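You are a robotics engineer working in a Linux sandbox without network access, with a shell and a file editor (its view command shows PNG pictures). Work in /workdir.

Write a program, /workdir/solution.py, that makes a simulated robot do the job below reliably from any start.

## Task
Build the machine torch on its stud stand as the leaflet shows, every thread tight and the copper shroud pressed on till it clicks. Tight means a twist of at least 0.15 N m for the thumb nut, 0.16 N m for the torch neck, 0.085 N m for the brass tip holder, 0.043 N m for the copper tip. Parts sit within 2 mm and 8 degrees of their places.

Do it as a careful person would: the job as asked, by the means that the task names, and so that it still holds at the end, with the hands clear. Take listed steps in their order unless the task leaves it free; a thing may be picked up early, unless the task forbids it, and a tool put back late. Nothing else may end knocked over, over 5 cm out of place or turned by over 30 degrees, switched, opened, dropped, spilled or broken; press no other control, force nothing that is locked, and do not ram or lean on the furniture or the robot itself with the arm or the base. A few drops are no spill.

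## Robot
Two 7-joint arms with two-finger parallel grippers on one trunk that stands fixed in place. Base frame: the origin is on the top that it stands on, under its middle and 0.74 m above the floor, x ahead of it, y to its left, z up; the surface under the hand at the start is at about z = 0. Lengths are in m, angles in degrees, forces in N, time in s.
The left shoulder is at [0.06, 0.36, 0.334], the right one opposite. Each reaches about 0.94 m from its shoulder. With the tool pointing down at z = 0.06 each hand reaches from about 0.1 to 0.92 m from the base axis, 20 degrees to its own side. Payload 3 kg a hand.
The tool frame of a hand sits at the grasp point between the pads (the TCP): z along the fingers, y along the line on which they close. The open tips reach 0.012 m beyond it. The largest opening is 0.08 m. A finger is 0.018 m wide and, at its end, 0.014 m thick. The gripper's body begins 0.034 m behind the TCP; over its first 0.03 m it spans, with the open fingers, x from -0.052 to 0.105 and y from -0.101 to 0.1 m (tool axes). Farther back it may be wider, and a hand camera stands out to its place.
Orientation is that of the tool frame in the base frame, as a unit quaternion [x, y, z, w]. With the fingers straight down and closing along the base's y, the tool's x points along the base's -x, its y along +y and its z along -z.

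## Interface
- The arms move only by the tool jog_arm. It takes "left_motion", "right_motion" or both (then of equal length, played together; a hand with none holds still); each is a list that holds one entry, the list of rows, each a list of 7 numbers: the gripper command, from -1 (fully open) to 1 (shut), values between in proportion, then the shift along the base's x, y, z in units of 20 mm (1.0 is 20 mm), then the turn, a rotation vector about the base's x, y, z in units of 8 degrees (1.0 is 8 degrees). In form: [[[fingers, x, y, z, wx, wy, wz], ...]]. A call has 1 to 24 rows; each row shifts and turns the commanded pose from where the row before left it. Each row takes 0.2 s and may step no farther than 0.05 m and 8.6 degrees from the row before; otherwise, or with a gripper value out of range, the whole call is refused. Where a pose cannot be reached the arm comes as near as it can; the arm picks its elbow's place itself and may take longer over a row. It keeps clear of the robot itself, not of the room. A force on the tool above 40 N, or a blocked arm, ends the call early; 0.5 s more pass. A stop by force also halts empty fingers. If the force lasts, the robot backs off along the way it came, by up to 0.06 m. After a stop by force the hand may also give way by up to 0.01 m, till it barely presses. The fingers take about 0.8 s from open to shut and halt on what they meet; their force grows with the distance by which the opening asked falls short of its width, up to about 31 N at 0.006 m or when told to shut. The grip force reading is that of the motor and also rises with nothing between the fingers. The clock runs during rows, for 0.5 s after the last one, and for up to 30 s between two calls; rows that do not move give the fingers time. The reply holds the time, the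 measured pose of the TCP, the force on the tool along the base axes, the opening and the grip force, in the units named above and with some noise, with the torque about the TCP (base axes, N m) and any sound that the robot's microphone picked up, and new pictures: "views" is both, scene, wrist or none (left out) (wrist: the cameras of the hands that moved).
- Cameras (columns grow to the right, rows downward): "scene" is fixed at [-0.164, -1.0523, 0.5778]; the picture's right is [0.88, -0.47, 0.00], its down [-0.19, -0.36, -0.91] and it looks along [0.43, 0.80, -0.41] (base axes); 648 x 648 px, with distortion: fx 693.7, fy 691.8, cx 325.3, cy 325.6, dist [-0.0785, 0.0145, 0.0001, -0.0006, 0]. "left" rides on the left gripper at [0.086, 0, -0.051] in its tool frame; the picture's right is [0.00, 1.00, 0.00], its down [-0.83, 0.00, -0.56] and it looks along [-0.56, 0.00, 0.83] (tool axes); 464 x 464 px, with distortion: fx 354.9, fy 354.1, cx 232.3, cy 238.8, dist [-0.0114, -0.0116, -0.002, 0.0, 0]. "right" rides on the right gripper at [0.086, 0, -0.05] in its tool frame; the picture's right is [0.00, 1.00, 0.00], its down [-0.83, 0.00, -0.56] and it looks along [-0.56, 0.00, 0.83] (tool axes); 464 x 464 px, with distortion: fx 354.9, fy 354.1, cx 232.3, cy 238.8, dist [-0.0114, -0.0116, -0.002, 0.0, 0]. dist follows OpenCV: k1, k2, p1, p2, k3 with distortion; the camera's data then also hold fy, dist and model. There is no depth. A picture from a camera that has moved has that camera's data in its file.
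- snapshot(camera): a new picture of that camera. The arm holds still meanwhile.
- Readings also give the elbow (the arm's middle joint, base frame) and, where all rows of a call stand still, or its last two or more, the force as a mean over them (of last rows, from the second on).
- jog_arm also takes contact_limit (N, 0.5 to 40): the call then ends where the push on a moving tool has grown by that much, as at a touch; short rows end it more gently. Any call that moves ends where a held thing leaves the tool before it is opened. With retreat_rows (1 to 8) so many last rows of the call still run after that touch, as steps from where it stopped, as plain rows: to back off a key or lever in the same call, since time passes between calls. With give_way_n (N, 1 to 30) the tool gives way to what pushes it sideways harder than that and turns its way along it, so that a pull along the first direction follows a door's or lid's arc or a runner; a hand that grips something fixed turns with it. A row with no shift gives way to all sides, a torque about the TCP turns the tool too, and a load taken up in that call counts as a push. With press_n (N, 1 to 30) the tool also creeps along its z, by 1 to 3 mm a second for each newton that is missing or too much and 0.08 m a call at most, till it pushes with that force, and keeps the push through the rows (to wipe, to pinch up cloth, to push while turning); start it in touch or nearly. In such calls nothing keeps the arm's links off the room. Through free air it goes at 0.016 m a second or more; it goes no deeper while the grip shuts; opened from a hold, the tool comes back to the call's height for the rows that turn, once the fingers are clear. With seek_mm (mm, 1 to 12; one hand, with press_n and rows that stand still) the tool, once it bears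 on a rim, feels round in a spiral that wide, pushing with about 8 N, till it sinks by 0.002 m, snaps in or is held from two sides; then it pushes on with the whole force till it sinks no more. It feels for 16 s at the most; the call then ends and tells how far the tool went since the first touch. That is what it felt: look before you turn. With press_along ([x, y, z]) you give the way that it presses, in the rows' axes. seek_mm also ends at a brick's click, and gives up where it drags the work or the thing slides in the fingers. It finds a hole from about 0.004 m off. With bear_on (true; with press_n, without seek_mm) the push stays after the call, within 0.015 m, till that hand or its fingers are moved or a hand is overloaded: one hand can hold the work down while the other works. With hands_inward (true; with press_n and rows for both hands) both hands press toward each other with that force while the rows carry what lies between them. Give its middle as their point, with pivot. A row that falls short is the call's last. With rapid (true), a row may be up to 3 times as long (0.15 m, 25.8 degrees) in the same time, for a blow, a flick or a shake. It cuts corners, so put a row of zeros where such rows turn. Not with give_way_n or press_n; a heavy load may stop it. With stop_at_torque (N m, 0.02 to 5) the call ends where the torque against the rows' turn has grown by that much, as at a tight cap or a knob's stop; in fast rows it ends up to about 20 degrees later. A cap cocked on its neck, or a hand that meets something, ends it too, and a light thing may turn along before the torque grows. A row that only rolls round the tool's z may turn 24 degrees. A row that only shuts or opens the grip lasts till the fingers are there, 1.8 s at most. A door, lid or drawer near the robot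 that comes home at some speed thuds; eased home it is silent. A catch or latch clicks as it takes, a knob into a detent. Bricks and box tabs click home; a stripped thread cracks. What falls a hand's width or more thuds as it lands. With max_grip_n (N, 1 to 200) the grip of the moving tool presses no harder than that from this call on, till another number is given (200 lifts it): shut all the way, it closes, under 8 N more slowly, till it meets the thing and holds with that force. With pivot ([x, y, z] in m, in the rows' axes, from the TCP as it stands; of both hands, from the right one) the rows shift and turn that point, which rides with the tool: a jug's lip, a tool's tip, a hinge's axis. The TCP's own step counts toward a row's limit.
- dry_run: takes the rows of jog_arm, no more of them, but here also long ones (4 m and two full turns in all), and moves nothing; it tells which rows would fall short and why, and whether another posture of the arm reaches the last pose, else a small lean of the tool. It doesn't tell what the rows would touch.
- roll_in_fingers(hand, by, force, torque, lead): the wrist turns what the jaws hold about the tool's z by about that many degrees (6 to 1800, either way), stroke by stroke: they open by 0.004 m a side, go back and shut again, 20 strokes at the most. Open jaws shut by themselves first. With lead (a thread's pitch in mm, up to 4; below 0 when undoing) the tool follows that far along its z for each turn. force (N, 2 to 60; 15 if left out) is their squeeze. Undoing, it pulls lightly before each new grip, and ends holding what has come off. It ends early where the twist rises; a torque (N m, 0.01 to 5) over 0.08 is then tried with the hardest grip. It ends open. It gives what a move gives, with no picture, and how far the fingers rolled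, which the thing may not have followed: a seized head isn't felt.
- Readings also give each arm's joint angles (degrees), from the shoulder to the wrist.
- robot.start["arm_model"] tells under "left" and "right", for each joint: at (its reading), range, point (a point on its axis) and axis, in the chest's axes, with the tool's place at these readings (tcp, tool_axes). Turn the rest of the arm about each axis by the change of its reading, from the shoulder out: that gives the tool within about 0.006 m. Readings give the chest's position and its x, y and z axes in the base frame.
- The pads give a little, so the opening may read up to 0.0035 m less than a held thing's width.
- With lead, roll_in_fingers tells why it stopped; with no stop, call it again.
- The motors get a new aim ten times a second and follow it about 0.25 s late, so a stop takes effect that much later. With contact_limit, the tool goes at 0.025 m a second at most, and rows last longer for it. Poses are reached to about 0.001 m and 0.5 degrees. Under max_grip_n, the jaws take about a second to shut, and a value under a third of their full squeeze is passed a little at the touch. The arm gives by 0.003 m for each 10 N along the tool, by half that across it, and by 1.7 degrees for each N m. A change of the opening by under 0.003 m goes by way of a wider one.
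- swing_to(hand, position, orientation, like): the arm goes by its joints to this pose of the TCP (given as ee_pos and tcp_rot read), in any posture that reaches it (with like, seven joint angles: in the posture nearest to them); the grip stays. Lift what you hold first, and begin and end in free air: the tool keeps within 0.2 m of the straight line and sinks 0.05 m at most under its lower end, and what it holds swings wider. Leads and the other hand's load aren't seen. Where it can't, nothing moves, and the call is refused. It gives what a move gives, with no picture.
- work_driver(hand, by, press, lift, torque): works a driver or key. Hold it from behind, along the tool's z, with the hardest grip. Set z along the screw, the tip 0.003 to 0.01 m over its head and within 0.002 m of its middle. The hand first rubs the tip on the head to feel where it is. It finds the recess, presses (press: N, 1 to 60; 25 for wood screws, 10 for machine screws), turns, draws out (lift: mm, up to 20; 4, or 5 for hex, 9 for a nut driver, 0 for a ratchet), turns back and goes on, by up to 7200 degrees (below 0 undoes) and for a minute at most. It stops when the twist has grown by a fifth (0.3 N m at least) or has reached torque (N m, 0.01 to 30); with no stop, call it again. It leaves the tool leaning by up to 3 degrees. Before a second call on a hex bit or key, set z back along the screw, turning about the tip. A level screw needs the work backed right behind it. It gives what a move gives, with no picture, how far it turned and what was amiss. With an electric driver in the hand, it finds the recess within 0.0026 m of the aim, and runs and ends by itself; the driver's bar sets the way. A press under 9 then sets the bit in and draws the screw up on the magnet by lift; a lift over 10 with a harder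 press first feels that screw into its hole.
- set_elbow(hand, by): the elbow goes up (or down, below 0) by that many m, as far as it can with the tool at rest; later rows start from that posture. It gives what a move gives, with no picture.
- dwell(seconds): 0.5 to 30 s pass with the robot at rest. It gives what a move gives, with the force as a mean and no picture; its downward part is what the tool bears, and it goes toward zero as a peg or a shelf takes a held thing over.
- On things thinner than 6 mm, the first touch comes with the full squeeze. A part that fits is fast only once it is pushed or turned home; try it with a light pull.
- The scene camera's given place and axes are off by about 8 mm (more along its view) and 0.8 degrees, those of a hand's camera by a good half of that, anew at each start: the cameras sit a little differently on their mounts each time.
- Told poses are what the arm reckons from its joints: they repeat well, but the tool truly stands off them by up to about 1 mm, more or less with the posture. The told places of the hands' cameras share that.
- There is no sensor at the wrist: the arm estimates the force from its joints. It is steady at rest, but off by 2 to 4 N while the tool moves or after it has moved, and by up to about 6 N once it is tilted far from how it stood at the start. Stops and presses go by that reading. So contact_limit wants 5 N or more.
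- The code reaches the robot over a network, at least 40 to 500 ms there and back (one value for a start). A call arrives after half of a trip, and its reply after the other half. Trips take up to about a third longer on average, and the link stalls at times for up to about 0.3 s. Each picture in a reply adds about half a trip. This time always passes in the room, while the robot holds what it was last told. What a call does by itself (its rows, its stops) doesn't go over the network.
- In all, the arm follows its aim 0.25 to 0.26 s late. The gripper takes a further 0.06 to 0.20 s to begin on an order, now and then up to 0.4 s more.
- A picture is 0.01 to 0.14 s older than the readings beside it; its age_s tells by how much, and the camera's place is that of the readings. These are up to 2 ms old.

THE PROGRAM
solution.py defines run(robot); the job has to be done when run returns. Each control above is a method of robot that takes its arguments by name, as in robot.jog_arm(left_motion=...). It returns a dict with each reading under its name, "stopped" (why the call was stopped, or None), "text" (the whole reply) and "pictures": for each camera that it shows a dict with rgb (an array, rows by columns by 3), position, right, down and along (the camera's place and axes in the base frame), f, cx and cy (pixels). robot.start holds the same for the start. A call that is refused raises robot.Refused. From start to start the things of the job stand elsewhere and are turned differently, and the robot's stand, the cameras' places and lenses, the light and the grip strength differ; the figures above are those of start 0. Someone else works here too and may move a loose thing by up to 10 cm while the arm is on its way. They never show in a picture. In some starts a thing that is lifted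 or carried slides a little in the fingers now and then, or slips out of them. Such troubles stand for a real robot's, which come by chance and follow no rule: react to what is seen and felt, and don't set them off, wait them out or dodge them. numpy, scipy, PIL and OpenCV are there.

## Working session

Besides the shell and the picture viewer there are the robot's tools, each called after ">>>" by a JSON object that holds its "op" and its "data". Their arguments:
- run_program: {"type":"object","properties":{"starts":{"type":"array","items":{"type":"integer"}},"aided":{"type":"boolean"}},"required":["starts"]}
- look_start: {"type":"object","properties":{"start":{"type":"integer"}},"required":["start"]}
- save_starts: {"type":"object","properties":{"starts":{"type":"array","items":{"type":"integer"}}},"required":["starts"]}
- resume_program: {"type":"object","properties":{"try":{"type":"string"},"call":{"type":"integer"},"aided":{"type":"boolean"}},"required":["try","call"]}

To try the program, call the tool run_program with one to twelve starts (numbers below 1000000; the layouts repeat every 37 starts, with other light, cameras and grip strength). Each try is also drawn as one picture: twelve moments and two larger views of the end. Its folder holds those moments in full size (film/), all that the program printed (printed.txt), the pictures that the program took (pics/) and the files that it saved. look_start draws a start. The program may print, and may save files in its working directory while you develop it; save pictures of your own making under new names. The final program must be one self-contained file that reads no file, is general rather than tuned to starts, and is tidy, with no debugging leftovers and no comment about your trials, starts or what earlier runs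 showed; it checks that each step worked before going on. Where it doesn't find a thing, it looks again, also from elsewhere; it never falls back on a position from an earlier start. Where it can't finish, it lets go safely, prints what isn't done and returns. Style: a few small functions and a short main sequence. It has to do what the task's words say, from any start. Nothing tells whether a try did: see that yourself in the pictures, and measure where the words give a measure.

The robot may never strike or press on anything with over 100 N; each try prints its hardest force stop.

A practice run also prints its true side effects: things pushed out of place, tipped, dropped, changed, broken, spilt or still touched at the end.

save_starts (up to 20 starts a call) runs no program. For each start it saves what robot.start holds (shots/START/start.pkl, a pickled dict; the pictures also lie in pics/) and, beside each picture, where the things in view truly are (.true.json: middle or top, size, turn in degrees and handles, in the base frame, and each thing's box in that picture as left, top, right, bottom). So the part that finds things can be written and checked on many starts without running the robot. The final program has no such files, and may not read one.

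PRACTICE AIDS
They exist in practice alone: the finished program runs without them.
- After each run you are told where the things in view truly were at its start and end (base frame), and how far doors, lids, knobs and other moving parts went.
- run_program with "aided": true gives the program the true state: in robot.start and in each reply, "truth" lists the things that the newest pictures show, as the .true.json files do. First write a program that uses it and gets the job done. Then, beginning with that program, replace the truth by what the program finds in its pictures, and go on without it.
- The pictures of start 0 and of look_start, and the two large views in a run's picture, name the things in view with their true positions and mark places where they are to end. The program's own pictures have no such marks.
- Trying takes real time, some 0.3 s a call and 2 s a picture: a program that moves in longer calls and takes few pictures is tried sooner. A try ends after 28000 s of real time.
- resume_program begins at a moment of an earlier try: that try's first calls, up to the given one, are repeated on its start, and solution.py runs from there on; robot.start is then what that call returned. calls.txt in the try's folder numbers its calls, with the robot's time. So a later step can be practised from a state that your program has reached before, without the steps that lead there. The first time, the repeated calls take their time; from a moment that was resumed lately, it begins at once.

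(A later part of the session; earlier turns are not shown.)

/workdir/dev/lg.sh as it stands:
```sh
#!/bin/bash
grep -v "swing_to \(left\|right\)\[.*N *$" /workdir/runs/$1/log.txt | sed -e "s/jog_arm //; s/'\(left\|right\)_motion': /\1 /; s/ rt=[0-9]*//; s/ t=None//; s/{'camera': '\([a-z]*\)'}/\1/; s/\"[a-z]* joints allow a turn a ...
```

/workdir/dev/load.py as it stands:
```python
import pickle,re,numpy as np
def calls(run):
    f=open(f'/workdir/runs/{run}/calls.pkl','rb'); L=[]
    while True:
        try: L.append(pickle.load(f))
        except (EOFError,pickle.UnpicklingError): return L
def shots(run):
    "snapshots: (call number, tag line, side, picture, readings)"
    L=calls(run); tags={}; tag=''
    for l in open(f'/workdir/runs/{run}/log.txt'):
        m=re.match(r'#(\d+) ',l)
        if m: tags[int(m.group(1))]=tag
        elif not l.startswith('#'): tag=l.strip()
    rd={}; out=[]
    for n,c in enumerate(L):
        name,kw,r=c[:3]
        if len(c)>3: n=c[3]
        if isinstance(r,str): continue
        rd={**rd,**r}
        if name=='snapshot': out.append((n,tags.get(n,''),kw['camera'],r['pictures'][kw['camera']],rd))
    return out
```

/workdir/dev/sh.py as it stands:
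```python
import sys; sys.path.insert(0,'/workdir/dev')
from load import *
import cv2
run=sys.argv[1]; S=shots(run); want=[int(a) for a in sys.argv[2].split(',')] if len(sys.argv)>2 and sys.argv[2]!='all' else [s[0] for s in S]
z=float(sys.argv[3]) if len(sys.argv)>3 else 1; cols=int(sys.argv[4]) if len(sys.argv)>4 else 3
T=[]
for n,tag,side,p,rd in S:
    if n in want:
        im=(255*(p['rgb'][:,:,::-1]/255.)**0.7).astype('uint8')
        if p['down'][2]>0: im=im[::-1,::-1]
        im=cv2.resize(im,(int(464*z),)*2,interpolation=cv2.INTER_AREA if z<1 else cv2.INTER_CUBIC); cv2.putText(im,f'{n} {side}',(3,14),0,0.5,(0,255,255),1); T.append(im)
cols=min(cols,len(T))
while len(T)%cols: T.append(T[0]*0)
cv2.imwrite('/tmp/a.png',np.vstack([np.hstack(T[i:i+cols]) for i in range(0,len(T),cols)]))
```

```bash
cd /workdir; cat /tmp/f1; dev/lg.sh 026_start24 260 | head -330
```

```text
trying again: the hands find no way to pass the insulating plate on
0 FAILED  no insulating plate is in sight 10s calls 80 swings 37 ASIDE ASIDE
trying again: no hand gets a view of the die spring
trying again: no hand gets a view of the die spring
trying again: no hand gets a view of the die spring
trying again: no hand gets a view of the die spring
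trying again: no hand gets a view of the die spring
trying again: no hand gets a view of the die spring
trying again: no hand gets a view of the die spring
trying again: no hand gets a view of the die spring
1 FAILED die spring too many mishaps 13s calls 149 swings 69 housing:1.5/p-10/t2 SHORT left [ 60. -15.  -5. 172.  25.  10. -59.] slide aim spring:3.1/p-10/t10 spring:4.2/p-10/t10
trying again: the hands find no way to pass the thumb nut on
2 FAILED thumb nut no thumb nut is in sight 19s calls 281 swings 114 ASIDE SHORT right [ -88.   30.  120.  172.  -51.   33. -189.] slide aim SHORT right [ -42.    4.   79.  171.  -25.    9. -209.] slide settle SHORT right [ -23.    1.   66.  172.   -5.    8. -223.] slide let_go SHORT right [  -6.  -21.   63.  170.   45.   26. -256.] slide back_off SHORT right [ 39. -15.  -2. 172.  -2.  23.  23.] slide aim nut:2.0/p10/t10
3 ok 21s calls 469 swings 173 housing:2.0/p-10/t14 nut:4.9/p30/t15 GUARD 8 _rd GUARD 8 wind_back holder:1.6/p-10/t10
trying again: the hand finds no way to set the die spring down
4 FAILED die spring no die spring is in sight 8s calls 174 swings 72 ASIDE spring:6.3/p-90/t0 HO
trying again: the hands have no room for the copper tip
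trying again: the hands have no room for the copper tip
trying again: the hands have no room for the copper tip
trying again: the hands have no room for the copper tip
trying again: the hands have no room for the copper tip
trying again: the hands have no room for the copper tip
trying again: the hands have no room for the copper tip
trying again: the hands have no room for the copper tip
5 FAILED copper tip too many mishaps 61s calls 475 swings 188 ASIDE neck:6.7/p-70/t1 HO nut:2.8/p-20/t20 GUARD 7 _rd GUARD 7 wind_back holder:4.8/p170/t10 HO
6 ok 19s calls 472 swings 166 housing:1.8/p-10/t15 SHORT right [ 44. -14.  -2. 172.  -1.  20.  58.] slide aim neck:2.4/p-10/t10 holder:1.4/p-10/t10 shroud:6.2/p90/t0 HO
trying again: no hand gets a view of the thumb nut
trying again: no hand gets a view of the thumb nut
trying again: no hand gets a view of the thumb nut
trying again: no hand gets a view of the thumb nut
trying again: no hand gets a view of the thumb nut
trying again: no hand gets a view of the thumb nut
trying again: no hand gets a view of the thumb nut
trying again: no hand gets a view of the thumb nut
7 FAILED thumb nut too many mishaps 16s calls 332 swings 193 spring:4.9/p-10/t10 nut:4.4/p-20/t12 GUARD 6 _rd GUARD 6 wind_back
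8 ok 22s calls 503 swings 187 housing:3.8/p-10/t12 nut:7.1/p-110/t20 HO ring:4.7/p20/t20 holder:2.5/p-10/t10 diffuser:5.9/p-100/t10 HO
trying again: the hands find no way to pass the insulating plate on
9 FAILED  no insulating plate is in sight 11s calls 84 swings 41 ASIDE ASIDE SHORT right [62. 92.  0. 14. -0. 74.  2.] slide put_away SHORT right [62. 91.  0.  8. -0. 83.  2.] slide back_off
10 FAILED torch neck the right arm finds no way to its resting place 18s calls 303 swings 104 ASIDE diffuser:2.0/p10/t10 housing:2.4/p-10/t10 neck:7.8/p-80/t10 HO
trying again: the hands have no room for the copper tip
trying again: the hands have no room for the copper tip
trying again: the hands have no room for the copper tip
trying again: the hands have no room for the copper tip
trying again: the hands have no room for the copper tip
trying again: the hands have no room for the copper tip
trying again: the hands have no room for the copper tip
trying again: the hands have no room for the copper tip
11 FAILED  too many mishaps 65s calls 34 swings 19 ASIDE holder:1.5/p10/t10 ASIDE ASIDE ASIDE ASIDE ASIDE ASIDE ASIDE ASIDE
trying again: the hands have no room for the insulating plate
trying again: the hands have no room for the insulating plate
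trying again: the hands have no room for the insulating plate
trying again: the hands have no room for the insulating plate
trying again: the hands have no room for the insulating plate
trying again: the hands have no room for the insulating plate
trying again: the hands have no room for the insulating plate
trying again: the hands have no room for the insulating plate
12 FAILED  too many mishaps 44s calls 49 swings 32 ASIDE
trying again: the hands have no room for the copper tip
trying again: the hands have no room for the copper tip
trying again: the hands have no room for the copper tip
trying again: the hands have no room for the copper tip
trying again: the hands have no room for the copper tip
trying again: the hands have no room for the copper tip
trying again: the hands have no room for the copper tip
trying again: the hands have no room for the copper tip
13 FAILED  too many mishaps 72s calls 40 swings 32 ASIDE ASIDE ASIDE ASIDE ASIDE ASIDE ASIDE ASIDE
14 ok 25s calls 478 swings 172 housing:2.5/p-10/t10 GUARD 7 _rd GUARD 7 wind_back diffuser:1.8/p-10/t10 shroud:6.5/p-90/t15 HO
trying again: the hands have no room for the insulating plate
trying again: the hands have no room for the insulating plate
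trying again: the hands have no room for the insulating plate
trying again: the hands have no room for the insulating plate
trying again: the hands have no room for the insulating plate
trying again: the hands have no room for the insulating plate
trying again: the hands have no room for the insulating plate
trying again: the hands have no room for the insulating plate
15 FAILED  too many mishaps 75s calls 36 swings 21 ASIDE
16 ok 24s calls 537 swings 201 ASIDE ASIDE spring:5.0/p90/t0 HO ring:3.6/p-10/t10
17 ok 19s calls 456 swings 160 SHORT left [ 50. -15.   3. 172.   2.  21. -39.] slide aim nut:3.1/p-30/t17 GUARD 5 _rd GUARD 5 wind_back GUARD -52 _rd GUARD -52 wind_back SHORT left [ 47. -28.   1. 172.   1.  35. -72.] slide aim ring:3.2/p-10/t10
#8 snapshot left   
#10 snapshot left   
#12 snapshot left   
#15 snapshot left   
#20 snapshot left   
#24 snapshot left   
#26 snapshot left   
#36 snapshot right   
#38 snapshot right   
#40 snapshot right   
#43 snapshot right   
#47 snapshot right   
#50 snapshot right   
#52 snapshot right   
#54 snapshot right   
#56 snapshot right   
#58 snapshot right   
#60 snapshot right   
#62 snapshot right   
#64 snapshot right   
#66 snapshot right   
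#68 snapshot right   
#70 snapshot right   
#76 snapshot left   
#78 snapshot left   
#80 snapshot left   
#82 snapshot left   
#84 snapshot left   
#86 snapshot left   
#88 snapshot left   
#90 snapshot left   
#92 snapshot left   
CHECKPOINT clear_the_stand  cpu=35 92
  THING leaflet 0.0 [676.4  39.2  92.5] 120
  THING robots foot 0.0 [ 59.9 359.9  50. ] 0
  THING robots foot 0.0 [  59.9 -360.1   50. ] 0
  THING stand 0.97 [290.4  20.7  41.7] 0
  THING neck board 0.88 [ 354.7 -241.2   10.6] 0
  THING plate board 0.74 [342.5 270.1  12.2] 0
  THING spring housing 0.74 [170.1 108.    7.3] 0
  THING insulating plate 0.69 [260.4 216.4  24.1] 0
  THING neck plate 0.62 [335.1 269.9  30.9] 0
  THING copper shroud 0.8 [ 189.1 -239.5   28.5] 0
  THING torch neck 0.76 [190.7 -59.2  41.5] 0
  THING gas diffuser 0.94 [ 369.7 -297.    21.4] 0
  THING brass tip holder 0.83 [ 413.7 -262.3   23.6] 0
  THING insulator ring 0.83 [186.    1.9   3.8] 0
  THING copper tip 0.76 [ 189.1 -146.3   14.1] 0
  THING die spring 0.68 [367.3 130.7  11.6] 0
  THING die spring 0.67 [248.8 442.3  11.3] 0
  THING die spring 0.63 [365.3 439.5  11.3] 0
  THING thumb nut 0.58 [352.3 -51.7   6.9] 0
  THING thumb nut 0.57 [430.3 -43.6   6.9] 0
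  THING die spring 0.56 [484.2 312.2  11.5] 0
CHECKPOINT mount insulating plate cpu=41 92
#100 snapshot right   
#102 snapshot right   
   refresh insulating plate True 0.83 [260.8 215.3  22.6] [ 0.3 -1.1 -1.5] 0
   refresh spring housing False 0.81 [170.4 107.2   7. ] [ 0.3 -0.8 -0.3] 0
   refresh neck plate False 0.71 [335.5 269.4  30.1] [ 0.4 -0.6 -0.7] 0
PICK insulating plate right 2.6 0.0 [-14.   0.  11.] 0
#104 t=206.6 {right 1x[-0.48, 0.0, 0.0, 0.0, 0.0, 0.0, 0.0]} p=[0.2777, 0.2455, 0.1439] F=[0.3, -0.1, 0.5] M=[0.03, -0.07, -0.02] g=0.059 0.0N   
#107 t=213.3 {right 1x[-0.48, -0.005, -0.008, 0.008, 0.01, 0.01, -0.009]} p=[0.2609, 0.2015, 0.1046] F=[-0.7, -0.6, 0.1] M=[0.08, -0.07, 0.01] g=0.059 0.1N   
#108 snapshot right   
   home_in 0.91 0.91 [-0.2  0.2 -0.1] [-0.  -0.  -0.1]
#109 t=215.3 {right 2x[-0.48, -0.009, 0.0, -1.126, 0.005, 0.005, -0.022]} p=[0.2603, 0.2014, 0.0605] F=[0.8, -1.6, -1.2] M=[0.15, 0.17, -0.21] g=0.059 0.1N   
#110 snapshot right   
   home_in 0.91 0.92 [-0.3  0.2 -0.1] [-0.   0.  -0.1]
#111 t=217.7 {right 1x[-0.48, 0.009, 0.005, -0.949, -0.03, -0.01, 0.016], contact_limit: 10} p=[0.2608, 0.201, 0.041] F=[1.3, -1.7, -0.8] M=[0.17, 0.01, -0.14] g=0.059 0.0N   
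#112 t=219.1 {right 1x[-0.48, -0.016, 0.025, -0.574, -0.03, -0.01, 0.016], contact_limit: 8} p=[0.2606, 0.2011, 0.0295] F=[1.0, -1.2, -0.3] M=[0.21, -0.03, 0.08] g=0.059 0.1N   
#113 t=221.2 {right 1x[1.0, 0.0, 0.0, 0.0, 0.0, 0.0, 0.0], max_grip_n: 31} p=[0.2605, 0.201, 0.0291] F=[1.2, -1.2, -0.4] M=[0.18, -0.08, 0.01] g=0.0493 32.7N   
#114 t=222.5 {right 2x[1.0, 0.0, 0.0, 0.375, 0.0, 0.0, 0.0]} p=[0.26, 0.2015, 0.044] F=[-0.2, 0.1, -1.6] M=[0.02, -0.17, -0.01] g=0.0493 32.6N   
#115 t=223.6 {right 1x[1.0, 0.0, 0.008, 1.5, 0.0, 0.0, 0.0]} p=[0.26, 0.2009, 0.074] F=[0.1, -1.3, -2.2] M=[0.17, -0.04, -0.1] g=0.0493 32.4N   
#116 snapshot right   
   check_grip 0.81 [ 0.1 -0.4  0. ] [ 0.   0.2 -0.3]
PUT insulating plate right [ 57.   6.   1. 150.  -1.  24. -31.]
#120 t=230.7 {right 2x[1.0, 1.127, 0.009, 0.008, 0.007, 0.001, -0.02]} p=[0.3352, 0.0059, 0.1168] F=[-1.6, 0.3, -2.3] M=[-0.04, -0.29, -0.14] g=0.0493 32.4N   
#121 snapshot right   
   check_grip 0.79 [-0.3 -0.2  0. ] [ 0.  -0.3  0.1]
   aim 0.71 [ 0.2  0.  -0.4] [ 0. -0.  0.]
#122 t=232.8 {right 2x[1.0, -1.131, 0.004, -0.013, 0.001, -0.003, 0.027]} p=[0.2903, 0.0069, 0.1166] F=[0.1, 0.4, -1.9] M=[0.04, -0.09, -0.05] g=0.0493 32.6N   
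#123 t=233.9 {right 1x[1.0, -0.017, -0.041, -0.815, -0.018, 0.015, -0.007]} p=[0.2899, 0.0058, 0.1002] F=[-1.4, -1.4, -0.7] M=[0.04, -0.28, 0.03] g=0.0493 33.2N   
#124 snapshot right   
   check_grip 0.8 [ 0.4  0.2 -0.1] [ 0.  -0.3  0.1]
   aim 0.64 [ 0.2  0.  -0.2] [-0.   -0.   -0.02]
#125 t=235.8 {right 1x[1.0, 0.013, 0.032, -0.136, -0.044, 0.005, 0.006]} p=[0.2897, 0.0065, 0.0978] F=[-0.7, 0.1, -0.4] M=[0.01, -0.05, 0.07] g=0.0493 32.9N   
#126 t=236.9 {right 1x[1.0, 0.023, -0.003, -0.016, -0.044, 0.005, 0.006]} p=[0.2898, 0.0065, 0.0973] F=[0.8, -0.2, -0.2] M=[0.03, 0.0, -0.04] g=0.0493 33.2N   
#127 t=238.0 {right 1x[1.0, 0.018, -0.003, 0.009, 0.027, -0.045, 0.006]} p=[0.2907, 0.0068, 0.0969] F=[0.5, 0.0, 0.0] M=[0.08, -0.04, -0.07] g=0.0493 32.9N   
#128 t=241.8 {right 3x[1.0, -0.009, -0.006, -1.129, 0.006, 0.009, 0.002], contact_limit: 6} p=[0.2904, 0.0062, 0.0343] F=[1.1, -0.6, 0.0] M=[-0.04, 0.02, -0.09] g=0.0493 33.2N STOP 3 (right hand): the force on the tool passed its limit at 40 N (the readings ar
#129 t=242.8 {right 1x[1, 0, 0, 0, 0, 0, 0]} p=[0.2902, 0.0061, 0.0343] F=[1.2, -0.8, -0.4] M=[-0.02, 0.02, -0.08] g=0.0493 32.7N  {stops so far: 1, the hardest at 40 N} 
   lower 2.6 of 62.8
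#130 t=244.3 {right 1x[-0.48, 0.0, 0.0, 0.0, 0.0, 0.0, 0.0]} p=[0.2902, 0.0061, 0.0343] F=[0.7, -1.0, -0.2] M=[0.03, 0.02, -0.03] g=0.0593 0.1N  {stops so far: 1, the hardest at 40 N} 
#131 t=245.6 {right 2x[-0.48, -0.001, 0.005, 0.375, 0.0, 0.0, 0.0]} p=[0.2908, 0.0058, 0.0487] F=[0.3, -1.8, -2.3] M=[0.16, -0.02, 0.01] g=0.0593 0.1N  {stops so far: 1, the hardest at 40 N} 
#132 t=246.9 {right 2x[-0.48, -0.003, 0.016, 1.125, 0.0, 0.0, 0.0]} p=[0.2901, 0.0068, 0.0945] F=[-0.2, -0.8, -1.7] M=[-0.03, 0.06, -0.17] g=0.0593 0.0N  {stops so far: 1, the hardest at 40 N} 
#133 snapshot right   
   in place 0.88 [ 0.5 -0.5  0.6] 0.2
CHECKPOINT mount spring housing cpu=44 133
#134 t=250.1 swing_to right[73, 3, 0, 143, 3, 34, -80] p=[0.1997, 0.09, 0.1667] F=[0.7, -1.3, 0.2] M=[0.2, 0.04, -0.07] g=0.0593 0.0N  {stops so far: 1, the hardest at 40 N} 
#135 t=251.3 swing_to right[72, 9, 0, 143, 4, 28, -81] p=[0.2001, 0.0897, 0.1272] F=[-1.3, -0.4, -1.8] M=[0.0, -0.13, -0.1] g=0.0593 0.0N  {stops so far: 1, the hardest at 40 N} 
#136 snapshot right   
#137 t=254.9 swing_to right[65, 15, 10, 134, -4, 34, -162] p=[0.1873, 0.1366, 0.1264] F=[1.6, -1.1, -0.1] M=[0.16, 0.04, -0.19] g=0.0593 0.1N  {stops so far: 1, the hardest at 40 N} 
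#138 snapshot right   
   refresh spring housing True 0.84 [170.5 107.5   7.3] [0.1 0.3 0.3] 0
   refresh insulator ring False 0.82 [186.5   1.5   3.7] [ 0.5 -0.4 -0.1] 0
PICK spring housing right 1.9 0.0 [-14.   0.  15.] 0
#139 t=257.1 {right 1x[-0.48, 0.0, 0.0, 0.0, 0.0, 0.0, 0.0]} p=[0.1872, 0.1365, 0.1264] F=[1.5, -0.9, -0.5] M=[0.1, 0.03, -0.19] g=0.0593 0.0N  {stops so far: 1, the hardest at 40 N} 
#140 t=259.1 swing_to right[31, 24, 42, 137, -34, 29, -173] p=[0.1697, 0.1214, 0.0896] F=[0.9, -1.5, -0.6] M=[0.17, -0.12, -0.13] g=0.0593 0.0N  {stops so far: 1, the hardest at 40 N} 
#141 t=260.2 {right 1x[-0.48, -0.015, 0.001, -0.016, -0.021, 0.019, 0.003]} p=[0.1696, 0.1214, 0.0893] F=[1.0, -1.9, -0.3] M=[0.15, -0.1, -0.17] g=0.0593 0.0N  {stops so far: 1, the hardest at 40 N} 
#142 snapshot right   
   home_in 0.87 0.87 [-0.3 -0.5 -0.3] [ 0.  0. -0.]
#143 t=262.3 {right 2x[-0.48, -0.012, -0.011, -1.132, 0.001, -0.02, 0.001]} p=[0.1689, 0.1204, 0.0432] F=[2.5, -1.8, 1.1] M=[0.11, 0.13, -0.09] g=0.0593 0.0N  {stops so far: 1, the hardest at 40 N} 
#144 snapshot right   
   home_in 0.45 0.07 [-0.3 -0.4 -0.2] [ 0.  0. -0.]
MISHAP the spring housing is not where it was
#145 t=264.2 {right 1x[-0.632, 0.0, 0.0, 0.0, 0.0, 0.0, 0.0]} p=[0.1689, 0.1204, 0.0433] F=[2.5, -1.6, 0.9] M=[0.08, 0.12, -0.06] g=0.0653 0.1N  {stops so far: 1, the hardest at 40 N} 
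#146 t=265.5 {right 2x[-0.632, -0.004, -0.0, 1.5, 0.0, 0.0, 0.0]} p=[0.1688, 0.1203, 0.1036] F=[-1.0, -0.8, -0.5] M=[0.1, -0.12, -0.02] g=0.0653 0.1N  {stops so far: 1, the hardest at 40 N} 
#147 t=267.9 swing_to right[74, 13, 0, 136, 2, 32, -138] p=[0.1996, 0.1241, 0.1267] F=[-0.8, -2.8, -1.2] M=[0.25, -0.11, -0.13] g=0.0653 0.0N  {stops so far: 1, the hardest at 40 N} 
#148 snapshot right   
#149 t=271.9 swing_to right[38, 8, 35, 147, -8, 26, -41] p=[0.1878, 0.0772, 0.1273] F=[0.6, -0.2, 0.4] M=[-0.02, 0.02, -0.03] g=0.0653 0.0N  {stops so far: 1, the hardest at 40 N} 
#150 snapshot right   
   refresh spring housing True 0.79 [166.  163.8   7.6] [-4.2 56.8  0.6] 0
   refresh insulator ring False 0.78 [186.3   1.6   3.8] [-0.1  0.   0.1] 0
PICK spring housing right 1.9 0.0 [-14.   0.  17.] 0
#151 t=274.2 {right 1x[-0.48, 0.0, 0.0, 0.0, 0.0, 0.0, 0.0]} p=[0.1877, 0.0773, 0.1273] F=[0.7, -0.2, 0.3] M=[-0.02, 0.0, -0.04] g=0.0593 0.0N  {stops so far: 1, the hardest at 40 N} 
#152 t=276.5 swing_to right[35, 27, 40, 131, -33, 32, 7] p=[0.1678, 0.1498, 0.0915] F=[-0.5, -2.1, 0.9] M=[0.3, -0.14, -0.06] g=0.0593 0.1N  {stops so far: 1, the hardest at 40 N} 
< truncated lines 205-268 >
...645, 0.2297] F=[1.1, 0.9, 0.6] M=[-0.25, 0.16, -0.17] g=0.08 0.0N  {stops so far: 1, the hardest at 40 N} 
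#201 t=345.1 swing_to right[56, 3, 1, 149, -3, 30, -31] p=[0.3011, -0.0005, 0.1361] F=[0.8, -2.0, -0.9] M=[0.19, 0.08, -0.08] g=0.011 15.7N  {stops so far: 1, the hardest at 40 N} 
PUT die spring right [ 57.   3.  -1. 149.  -3.  30. -31.]
#202 t=346.1 {right 1x[1.0, 1.267, -0.007, 0.009, 0.007, -0.013, -0.005]} p=[0.3262, -0.0007, 0.1358] F=[0.0, -2.0, -1.0] M=[0.12, -0.13, -0.18] g=0.011 15.0N  {stops so far: 1, the hardest at 40 N} 
#203 snapshot right   
   check_grip 0.53 [-0.4  0.4  0.4] [-0.  -1.1 -0. ]
   aim 0.54 [0.5 0.  0.2] [0.   0.   0.09]
#204 t=347.9 {right 1x[1.0, -1.23, 0.01, 0.034, -0.008, -0.036, -0.013]} p=[0.3021, -0.0014, 0.1374] F=[0.8, -0.6, -0.3] M=[0.04, 0.05, 0.01] g=0.011 15.5N  {stops so far: 1, the hardest at 40 N} 
#205 t=349.2 {right 2x[1.0, -0.013, 0.023, -1.395, -0.014, 0.022, -0.008]} p=[0.3005, 0.0001, 0.0813] F=[-0.3, -0.2, -0.3] M=[-0.06, -0.08, 0.02] g=0.011 15.9N  {stops so far: 1, the hardest at 40 N} 
#206 snapshot right   
   check_grip 0.61 [ 0.3  0.3 -0.8] [ 0.  -3.2 -0. ]
   aim 0.56 [ 0.4 -0.   0.2] [0.   0.   0.01]
#207 t=351.1 {right 1x[1.0, 0.061, -0.037, -0.141, -0.002, -0.036, 0.048]} p=[0.3021, -0.0006, 0.0784] F=[-0.6, -0.1, -1.0] M=[0.05, -0.21, -0.02] g=0.011 15.5N  {stops so far: 1, the hardest at 40 N} 
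#208 t=352.1 {right 1x[1.0, -0.019, -0.002, 0.004, -0.022, 0.023, -0.024]} p=[0.3021, -0.0004, 0.0787] F=[-0.9, 0.2, -1.4] M=[0.03, -0.2, 0.0] g=0.011 15.9N  {stops so far: 1, the hardest at 40 N} 
#209 t=353.2 {right 1x[1.0, -0.019, -0.012, -0.011, -0.032, 0.033, -0.025]} p=[0.3012, -0.0004, 0.0777] F=[-0.7, -0.4, -0.9] M=[0.04, -0.06, 0.01] g=0.011 15.8N  {stops so far: 1, the hardest at 40 N} 
#210 t=354.8 {right 1x[1.0, 0.026, -0.012, -0.826, 0.049, -0.026, 0.048], contact_limit: 6} p=[0.3011, -0.0, 0.0724] F=[0.0, -1.3, -1.6] M=[0.25, -0.06, -0.1] g=0.011 15.2N STOP 1 (right hand): TOUCH {stops so far: 1, the hardest at 40 N} 
#211 t=355.9 {right 1x[1, 0, 0, 0, 0, 0, 0]} p=[0.3015, -0.0009, 0.0726] F=[0.6, -0.3, -1.3] M=[0.04, -0.06, -0.02] g=0.011 15.2N  {stops so far: 1, the hardest at 40 N} 
   lower 8.9 of 11.8
#212 t=366.1 {right 2x[1, 0, 0, 0, 0, 0, 0], press_n: 9, seek_mm: 3, press_along: [0, 0, -1]} p=[0.299, -0.0018, 0.0686] F=[1.0, -1.1, 0.0] M=[0.26, -0.04, -0.06] g=0.0108 14.7N STOP 2 (right hand): it sank and bears again, or is held from two sides {the right
#213 t=367.2 {right 1x[1, 0, 0, 0, 0, 0, 0]} p=[0.299, -0.0017, 0.0686] F=[0.6, -1.2, -0.4] M=[0.29, -0.04, -0.05] g=0.0108 14.8N  {stops so far: 1, the hardest at 40 N} 
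   sought 4.9 [-2.5 -1.1]
#214 t=368.7 {right 1x[1.0, 0.0, 0.0, -0.346, 0.0, 0.0, 0.0], contact_limit: 12} p=[0.2996, -0.0007, 0.0671] F=[0.7, -0.9, 0.6] M=[0.1, 0.01, -0.08] g=0.0108 16.8N STOP 1 (right hand): TOUCH {stops so far: 1, the hardest at 40 N} 
#215 t=369.8 {right 1x[1, 0, 0, 0, 0, 0, 0]} p=[0.2993, -0.0017, 0.0675] F=[1.7, -0.2, 0.5] M=[-0.04, -0.03, -0.07] g=0.0108 16.5N  {stops so far: 1, the hardest at 40 N} 
   lower 3.8
#216 t=376.5 {right 2x[1, 0, 0, 0, 0, 0, 0], press_n: 9, seek_mm: 3, press_along: [0, 0, -1]} p=[0.3025, -0.0013, 0.0662] F=[-0.3, -0.7, -0.8] M=[0.08, 0.01, -0.07] g=0.0108 16.9N STOP 2 (right hand): it sank and bears again, or is held from two sides {the rig
#217 t=377.5 {right 1x[1, 0, 0, 0, 0, 0, 0]} p=[0.3026, -0.001, 0.0664] F=[0.2, -0.8, -1.5] M=[0.08, -0.04, -0.09] g=0.0109 17.1N  {stops so far: 1, the hardest at 40 N} 
   sought 2.7 [ 0.9 -0.2]
#218 t=378.8 {right 1x[0.49, 0.0, 0.0, 0.0, 0.0, 0.0, 0.0]} p=[0.3026, -0.0011, 0.0663] F=[0.0, -0.7, -1.0] M=[0.05, -0.06, -0.06] g=0.0209 0.1N  {stops so far: 1, the hardest at 40 N} 
#219 t=380.1 {right 2x[0.49, -0.003, 0.015, 0.375, 0.0, 0.0, 0.0]} p=[0.3022, -0.0001, 0.0816] F=[0.4, -1.1, -1.4] M=[0.11, -0.09, -0.1] g=0.0209 0.0N  {stops so far: 1, the hardest at 40 N} 
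#220 t=381.4 {right 2x[0.49, -0.009, 0.045, 1.124, 0.0, 0.0, 0.0]} p=[0.3017, 0.0015, 0.1264] F=[-0.2, -0.1, -0.1] M=[-0.07, -0.08, -0.12] g=0.0209 0.0N  {stops so far: 1, the hardest at 40 N} 
#221 snapshot right   
   in place 0.44 [-0.5  0.3  8.5] 1.6
#222 t=383.4 swing_to left[-54, 0, 0, 135, 0, 45, 53] p=[0.354, 0.7648, 0.2295] F=[-0.7, -0.1, 0.2] M=[-0.07, -0.08, -0.09] g=0.08 0.2N  {stops so far: 1, the hardest at 40 N} 
#223 t=384.8 swing_to right[56, 4, 0, 152, 2, 23, -36] p=[0.3029, -0.0035, 0.1251] F=[0.4, 0.6, -1.4] M=[0.0, -0.08, -0.1] g=0.0209 0.0N  {stops so far: 1, the hardest at 40 N} 
#224 snapshot right   
#225 t=388.6 swing_to right[55, 5, 0, 149, 3, 27, -127] p=[0.308, 0.0018, 0.1255] F=[-1.8, -0.6, 0.2] M=[0.17, -0.15, -0.22] g=0.0209 0.0N  {stops so far: 1, the hardest at 40 N} 
#226 snapshot right   
   in place 0.41 [-0.3  0.1 -0.4] 1.1
CHECKPOINT mount die spring cpu=49 226
#227 t=392.4 swing_to left[-87, 0, -7, 135, 0, 45, 53] p=[0.028, 0.8596, 0.2296] F=[0.5, 0.8, -0.2] M=[-0.19, -0.01, -0.08] g=0.08 0.1N  {stops so far: 1, the hardest at 40 N} 
#228 t=395.5 swing_to left[-134, 0, 0, 135, 0, 45, 53] p=[-0.2841, 0.723, 0.2294] F=[0.7, 1.2, 0.2] M=[-0.06, 0.12, 0.0] g=0.08 0.1N  {stops so far: 1, the hardest at 40 N} 
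#229 t=397.8 swing_to right[46, -32, -6, 148, -3, 66, -138] p=[0.3436, -0.1265, 0.3449] F=[0.5, 0.0, -0.5] M=[-0.03, 0.08, -0.07] g=0.0209 0.0N  {stops so far: 1, the hardest at 40 N} 
#230 t=400.2 swing_to right[48, 14, 13, 113, -20, 48, -157] p=[0.3872, 0.1742, 0.2652] F=[0.3, -1.9, -0.1] M=[0.18, -0.08, 0.0] g=0.0209 0.1N  {stops so far: 1, the hardest at 40 N} 
#- swing_to right[51, 61, 32, 77, -38, 30, -176] REFUSED it found no way there; nothing moved
#231 t=403.1 swing_to right[50, 13, 16, 66, -16, 94, -168] p=[0.3867, 0.1744, 0.5849] F=[0.8, 1.1, -2.6] M=[-0.15, -0.01, -0.07] g=0.0209 0.0N  {stops so far: 1, the hardest at 40 N} 
#232 t=405.1 swing_to right[42, 46, 41, 70, -47, 71, -166] p=[0.3891, 0.3307, 0.2754] F=[-0.1, -1.3, -0.3] M=[0.13, -0.12, 0.01] g=0.0209 0.1N  {stops so far: 1, the hardest at 40 N} 
#- swing_to right[35, 79, 64, 74, -77, 47, -164] REFUSED it found no way there; nothing moved
#233 t=407.9 swing_to right[15, 8, 51, 76, -21, 90, -188] p=[0.3948, 0.1381, 0.5954] F=[-0.1, 0.9, -1.3] M=[0.02, -0.04, -0.04] g=0.0209 0.0N  {stops so far: 1, the hardest at 40 N} 
#234 t=410.2 swing_to right[-11, -29, 46, 83, -22, 116, -137] p=[0.3294, -0.1264, 0.7245] F=[0.0, 1.7, -0.6] M=[-0.14, -0.14, 0.26] g=0.0209 0.0N  {stops so far: 1, the hardest at 40 N} 
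#235 t=412.4 swing_to right[-43, -29, 9, 115, 5, 94, -150] p=[0.3959, -0.5518, 0.5495] F=[-0.1, -0.3, -0.7] M=[0.07, -0.08, -0.05] g=0.0209 0.1N  {stops so far: 1, the hardest at 40 N} 
#236 t=414.8 swing_to right[-50, 0, 0, 135, 0, 45, -166] p=[0.3815, -0.7439, 0.2294] F=[0.2, -0.9, -1.0] M=[0.19, -0.01, 0.03] g=0.0209 0.1N  {stops so far: 1, the hardest at 40 N} 
#237 t=417.6 swing_to left[-66, 2, -40, 144, -48, 24, -13] p=[-0.0789, 0.841, 0.1917] F=[-0.3, 1.6, -2.4] M=[-0.14, -0.03, -0.17] g=0.08 0.1N  {stops so far: 1, the hardest at 40 N} 
#238 t=421.0 swing_to left[-54, 4, -24, 153, -97, 2, -78] p=[0.2157, 0.7392, 0.1248] F=[0.8, 1.2, 1.2] M=[-0.1, 0.29, 0.03] g=0.08 0.0N  {stops so far: 1, the hardest at 40 N} 
#239 t=423.6 swing_to left[-41, 6, -9, 162, -146, -19, -143] p=[0.2428, 0.4525, 0.0913] F=[-0.6, 0.1, -1.0] M=[-0.02, -0.07, -0.09] g=0.08 0.0N  {stops so far: 1, the hardest at 40 N} 
#240 snapshot left   
#241 t=426.9 swing_to left[-31, -1, -3, 167, -79, 9, -76] p=[0.3484, 0.4931, 0.0889] F=[1.2, 0.1, 0.4] M=[-0.01, 0.22, -0.06] g=0.08 0.0N  {stops so far: 1, the hardest at 40 N} 
#242 t=429.6 swing_to left[-18, -7, 0, 172, -11, 38, -8] p=[0.2767, 0.4425, 0.0869] F=[0.4, 0.9, -0.9] M=[0.08, 0.02, -0.09] g=0.08 0.0N  {stops so far: 1, the hardest at 40 N} 
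#243 snapshot left   
   refresh die spring True 0.75 [248.7 441.6  11.3] [-0.2 -0.6 -0. ] 0
PICK die spring left 3.9 -10.0 [-0.7  0.  27.9] 10
#244 t=432.6 {left 1x[0.49, 0.0, 0.0, 0.0, 0.0, 0.0, 0.0]} p=[0.2768, 0.4427, 0.0868] F=[1.2, 1.2, -0.6] M=[-0.02, 0.05, -0.1] g=0.0206 0.0N  {stops so far: 1, the hardest at 40 N} 
#245 t=434.8 swing_to left[-16, -2, -10, 167, -59, 16, 1] p=[0.3632, 0.484, 0.0933] F=[-0.1, 0.7, -0.2] M=[-0.06, 0.04, -0.19] g=0.0206 0.0N  {stops so far: 1, the hardest at 40 N} 
#246 t=437.0 swing_to left[-14, 3, -21, 161, -106, -5, 9] p=[0.3667, 0.4552, 0.0959] F=[2.6, 0.0, 1.6] M=[0.12, 0.31, -0.04] g=0.0206 0.1N  {stops so far: 1, the hardest at 40 N} 
#247 t=439.1 swing_to left[-12, 9, -31, 156, -154, -26, 18] p=[0.2495, 0.4552, 0.102] F=[1.1, 0.5, 0.6] M=[0.01, 0.08, -0.02] g=0.0206 0.1N  {stops so far: 1, the hardest at 40 N} 
#248 t=440.2 {left 1x[0.49, 0.01, 0.006, -0.02, 0.01, 0.026, -0.008]} p=[0.2495, 0.4555, 0.1007] F=[1.6, -0.4, -0.3] M=[0.03, 0.03, -0.06] g=0.0206 0.1N  {stops so far: 1, the hardest at 40 N} 
#249 snapshot left   
   home_in 0.61 0.61 [ 0.6 -0.6 -0.3] [-0.   0.   0.1]
#250 t=442.1 {left 2x[0.49, 0.006, -0.215, -1.094, -0.001, 0.008, -0.006]} p=[0.2491, 0.4475, 0.0576] F=[0.3, 0.2, -0.3] M=[-0.05, -0.05, 0.09] g=0.0206 0.1N  {stops so far: 1, the hardest at 40 N} 
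#251 snapshot left   
   home_in 0.62 0.61 [ 0.6 -1.7 -1.5] [-0.  0.  0.]
#252 t=444.4 {left 1x[0.49, 0.019, -0.239, -0.979, -0.004, -0.063, 0.014], contact_limit: 10} p=[0.2504, 0.4422, 0.038] F=[-0.2, 1.3, 1.2] M=[-0.04, -0.13, 0.16] g=0.0206 0.0N  {stops so far: 1, the hardest at 40 N} 
#253 t=445.8 {left 1x[0.49, -0.054, -0.078, -0.59, -0.022, -0.0, 0.029], contact_limit: 8} p=[0.2493, 0.4403, 0.0257] F=[0.8, 0.0, 0.5] M=[0.01, -0.04, 0.0] g=0.0206 0.0N  {stops so far: 1, the hardest at 40 N} 
#254 t=447.4 {left 1x[1.0, 0.0, 0.0, 0.0, 0.0, 0.0, 0.0], max_grip_n: 16} p=[0.2494, 0.4402, 0.0259] F=[0.4, 0.4, -0.3] M=[-0.07, -0.07, 0.0] g=0.0108 15.1N  {stops so far: 1, the hardest at 40 N} 
#255 t=448.7 {left 2x[1.0, 0.0, 0.0, 0.375, 0.0, 0.0, 0.0]} p=[0.2489, 0.4402, 0.0415] F=[-0.2, 1.5, -0.1] M=[-0.14, 0.08, 0.01] g=0.0108 14.6N  {stops so far: 1, the hardest at 40 N} 
#256 t=449.9 {left 1x[1.0, 0.016, 0.268, 1.476, 0.0, 0.0, 0.0]} p=[0.2491, 0.4459, 0.0701] F=[-0.4, 0.7, -0.5] M=[-0.13, -0.03, -0.11] g=0.0108 14.9N  {stops so far: 1, the hardest at 40 N} 
#257 snapshot left   
   check_grip 0.4 [-7.3  0.9  4.3] [-0.  20.6 -0. ]
#258 t=451.6 {right 1x[0.49, 0.0, 0.0, 0.0, 0.0, 0.0, 0.0]} p=[0.3818, -0.7436, 0.2295] F=[-0.2, -0.7, -1.7] M=[0.12, -0.15, 0.02] g=0.0209 0.2N  {stops so far: 1, the hardest at 40 N} 
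HANDOVER [  66.   10.   -2.  160. -158.   94.   -3.] [ 23.  -4.  -3. 132.  39.  80.  45.] 0.0 [ 0.  0. 25.]
#259 t=454.4 swing_to right[-62, 0, 0, 135, 0, 45, -166] p=[0.2929, -0.8029, 0.2294] F=[-0.1, 0.1, -0.7] M=[-0.01, -0.28, -0.05] g=0.0209 0.1N  {stops so far: 1, the hardest at 40 N} 
#260 t=456.1 swing_to left[-6, 6, -35, 157, -155, -27, 22] p=[0.2485, 0.4462, 0.1104] F=[-0.7, 0.4, -0.4] M=[0.02, -0.13, -0.04] g=0.0108 15.2N  {stops so far: 1, the hardest at 40 N} 
#- swing_to left[30, 4, -19, 160, -157, 30, 8] REFUSED it found no way there; nothing moved
HANDOVER [ 14.  23.  -2. 148.  71. 125.   3.] [  70.  -28.   -1.  154.  -22.   29. -153.] 0.0 [ 0.  0. 25.]
#261 t=459.0 swing_to left[-1, 9, -27, 156, -98, 11, 18] p=[0.3984, 0.5067, 0.0762] F=[-0.9, -0.1, -0.4] M=[0.03, -0.12, -0.22] g=0.0108 15.0N  {stops so far: 1, the hardest at 40 N} 
#262 t=461.4 swing_to left[4, 11, -19, 154, -41, 50, 15] p=[0.3272, 0.5127, 0.0722] F=[1.0, -0.2, -1.5] M=[0.3, 0.19, -0.17] g=0.0108 15.5N  {stops so far: 1, the hardest at 40 N} 
#263 t=464.0 swing_to left[9, 13, -10, 153, 17, 88, 12] p=[0.2202, 0.3134, 0.1294] F=[1.4, 0.0, -0.8] M=[0.32, -0.16, -0.34] g=0.0108 15.4N  {stops so far: 1, the hardest at 40 N} 
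#264 t=466.4 swing_to left[14, 15, -2, 151, 74, 126, 9] p=[0.2709, 0.1015, 0.2971] F=[2.3, -4.0, 4.5] M=[0.53, -0.46, -0.36] g=0.0108 14.9N  {stops so far: 1, the hardest at 40 N} 
#265 t=467.7 swing_to left[14, 23, -2, 148, 71, 125, 3] p=[0.2712, 0.1022, 0.2575] F=[1.7, -3.2, 4.3] M=[0.63, -0.52, -0.08] g=0.0108 14.5N  {stops so far: 1, the hardest at 40 N} 
#266 t=469.9 swing_to right[-12, -9, -7, 142, -7, 40, -161] p=[0.5207, -0.5206, 0.2704] F=[-0.3, -1.5, -0.5] M=[0.13, -0.08, 0.1] g=0.0209 0.1N  {stops so far: 1, the hardest at 40 N} 
#267 t=473.0 swing_to right[29, -19, -4, 148, -15, 34, -157] p=[0.4899, -0.1704, 0.3087] F=[1.1, 0.2, -0.9] M=[-0.05, 0.07, -0.01] g=0.0209 0.1N  {stops so far: 1, the hardest at 40 N} 
#268 t=475.2 swing_to right[70, -28, -1, 154, -22, 29, -153] p=[0.2312, 0.0546, 0.3415] F=[3.5, -0.5, -1.4] M=[0.11, 0.21, -0.07] g=0.0209 0.2N  {stops so far: 1, the hardest at 40 N} 
#269 snapshot left   
   check_grip 0.54 [-1.1  0.   0.8] [ 0.1  2.6 -0. ]
#270 t=476.9 {right 1x[0.49, -0.036, 0.055, 0.032, -0.026, 0.004, -0.008]} p=[0.2311, 0.0558, 0.3428] F=[2.7, -0.5, -2.1] M=[0.13, 0.13, -0.05] g=0.0209 0.1N  {stops so far: 1, the hardest at 40 N} 
#271 snapshot right   
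   home_in 0.57 0.57 [ 5.6  6.7 -0.3] [-1.5  0.9 -0.8]
#272 t=478.7 {right 2x[0.49, 0.5, 0.582, -1.001, -0.102, 0.055, -0.053]} p=[0.2506, 0.0795, 0.3022] F=[1.7, -1.6, 0.3] M=[0.15, 0.12, -0.01] g=0.0209 0.1N  {stops so far: 1, the hardest at 40 N} 
#273 snapshot right   
   home_in 0.6 0.59 [ 5.8  6.7 -1.7] [-1.1  0.6 -0.7]
#274 t=481.0 {right 1x[0.49, 0.313, 0.255, -0.85, 0.106, -0.045, 0.034], contact_limit: 10} p=[0.2563, 0.0843, 0.2853] F=[0.3, 0.8, -0.6] M=[-0.06, 0.01, -0.07] g=0.0209 0.1N  {stops so far: 1, the hardest at 40 N} 
#275 t=482.4 {right 1x[0.49, 0.221, 0.209, -0.539, -0.042, -0.018, -0.041], contact_limit: 8} p=[0.2601, 0.088, 0.2766] F=[-2.6, -1.0, 4.4] M=[0.06, -0.02, -0.18] g=0.0208 0.1N  {stops so far: 1, the hardest at 40 N} 
MISHAP the fingers do not get round the die spring
#276 t=483.6 {right 1x[0.33, 0.0, 0.0, 0.0, 0.0, 0.0, 0.0]} p=[0.2606, 0.0878, 0.2764] F=[-0.4, -1.9, 5.0] M=[0.0, 0.12, -0.21] g=0.0267 0.1N  {stops so far: 1, the hardest at 40 N} 
#277 t=485.7 {right 2x[0.33, -0.483, -0.488, 1.333, 0.0, 0.0, 0.0]} p=[0.2415, 0.0694, 0.3284] F=[1.8, 0.0, -0.6] M=[-0.07, 0.11, -0.04] g=0.0268 0.1N  {stops so far: 1, the hardest at 40 N} 
#278 t=487.9 swing_to right[29, -16, -1, 146, -15, 34, -152] p=[0.4878, -0.1391, 0.2982] F=[1.2, -0.2, -0.2] M=[0.17, -0.1, -0.11] g=0.0268 0.0N  {stops so far: 1, the hardest at 40 N} 
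#279 t=490.1 swing_to right[-10, -8, 0, 141, -8, 39, -152] p=[0.5424, -0.46, 0.2651] F=[-1.6, 0.6, -0.8] M=[0.0, -0.21, 0.1] g=0.0268 0.1N  {stops so far: 1, the hardest at 40 N} 
#280 t=492.4 swing_to right[-50, 0, 0, 135, 0, 45, -152] p=[0.3813, -0.743, 0.2297] F=[-0.4, 0.6, -1.2] M=[-0.06, -0.06, 0.01] g=0.0268 0.0N  {stops so far: 1, the hardest at 40 N} 
#281 t=493.9 swing_to right[-50, 0, 0, 135, 0, 45, -151] p=[0.3815, -0.743, 0.2297] F=[-0.4, -0.1, -1.2] M=[0.04, -0.05, 0.0] g=0.0268 0.1N  {stops so far: 1, the hardest at 40 N} 
END cpu=51
```

View /workdir/runs/026_start24/film.png

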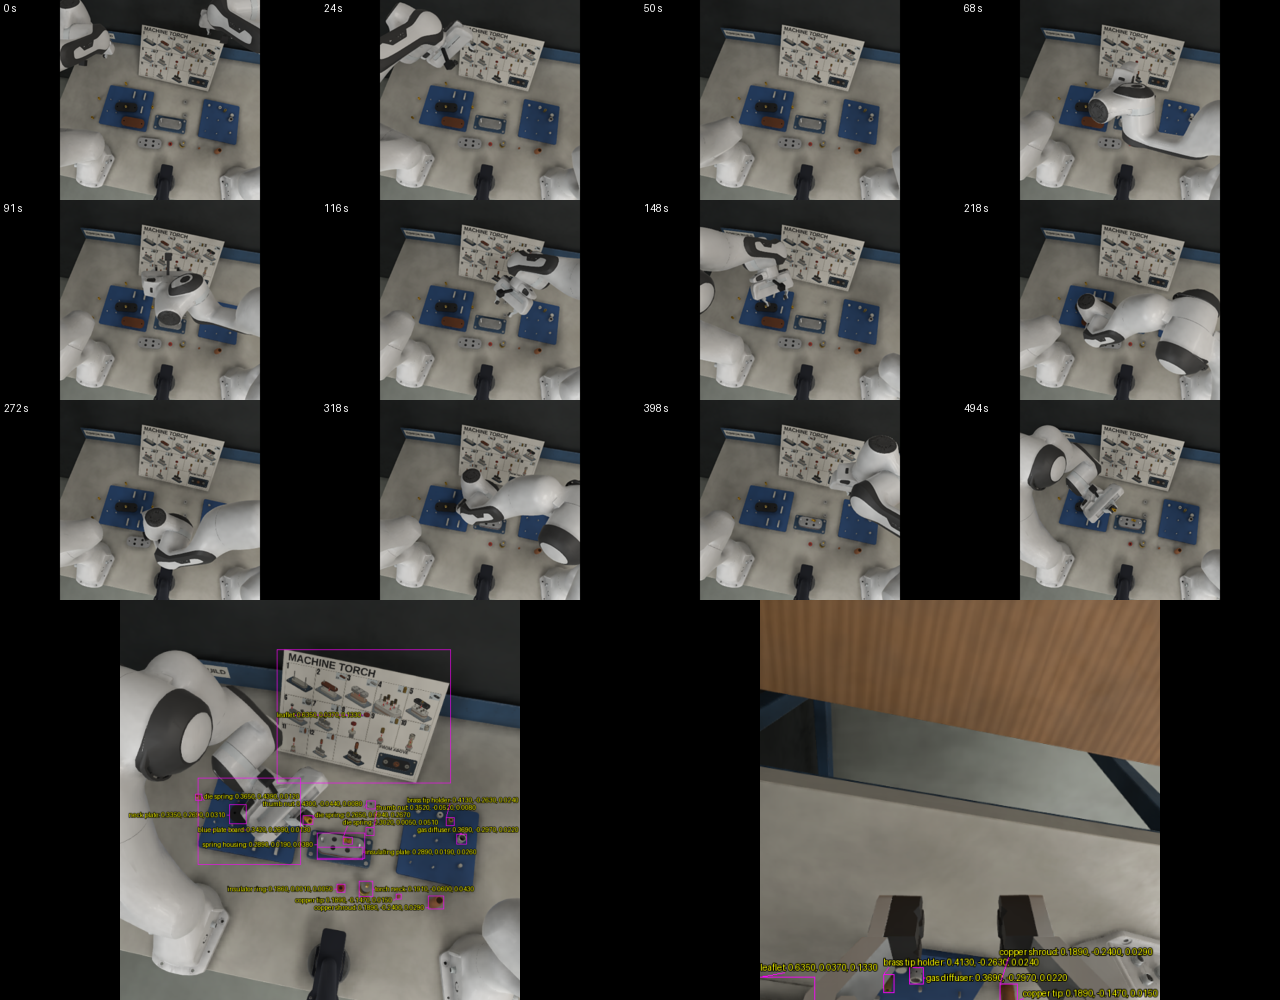

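```bash
cd /workdir && python3 dev/sh.py 026_start24 251,257,269,271,273,206 0.9 3; python3 - <<'E'
import sys; sys.path.insert(0,'dev')
from load import *
for c in calls('026_start24'):
    if c[3] in (128,210,212): print(c[3],c[2]['stopped'],{k:v for k,v in c[2].items() if k.startswith(('the ','stop')) and k!='stopped'})
E
dev/lg.sh 026_start24 200 | sed -n '205,268p' | grep -v "^#"
```

```text
128 stopped in row 3 (right hand): the force on the tool passed its limit at 40 N (the readings are from after the stop); the commanded pose is now the measured one {'stops so far': '1, the hardest at 40 N', 'stopped in row 3 (right hand)': 'the force on the tool passed its limit at 40 N (the readings are from after the stop); the commanded pose is now the measured one'}
210 stopped in row 1 (right hand): the force on the tool changed by as much as was asked; the commanded pose now lies on the row's line, as far along as the tool got {'stops so far': '1, the hardest at 40 N', 'stopped in row 1 (right hand)': "the force on the tool changed by as much as was asked; the commanded pose now lies on the row's line, as far along as the tool got"}
212 stopped in row 2 (right hand): it sank and bears again, or is held from two sides; the commanded pose is now the measured one {'the right tool went since the first touch': [-0.0024, -0.0019, -0.0028], 'stops so far': '1, the hardest at 40 N', 'stopped in row 2 (right hand)': 'it sank and bears again, or is held from two sides; the commanded pose is now the measured one'}
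   lower 8.9 of 11.8
   sought 4.9 [-2.5 -1.1]
   lower 3.8
   sought 2.7 [ 0.9 -0.2]
   in place 0.44 [-0.5  0.3  8.5] 1.6
   in place 0.41 [-0.3  0.1 -0.4] 1.1
CHECKPOINT mount die spring cpu=49 226
   refresh die spring True 0.75 [248.7 441.6  11.3] [-0.2 -0.6 -0. ] 0
PICK die spring left 3.9 -10.0 [-0.7  0.  27.9] 10
   home_in 0.61 0.61 [ 0.6 -0.6 -0.3] [-0.   0.   0.1]
   home_in 0.62 0.61 [ 0.6 -1.7 -1.5] [-0.  0.  0.]
   check_grip 0.4 [-7.3  0.9  4.3] [-0.  20.6 -0. ]
HANDOVER [  66.   10.   -2.  160. -158.   94.   -3.] [ 23.  -4.  -3. 132.  39.  80.  45.] 0.0 [ 0.  0. 25.]
```

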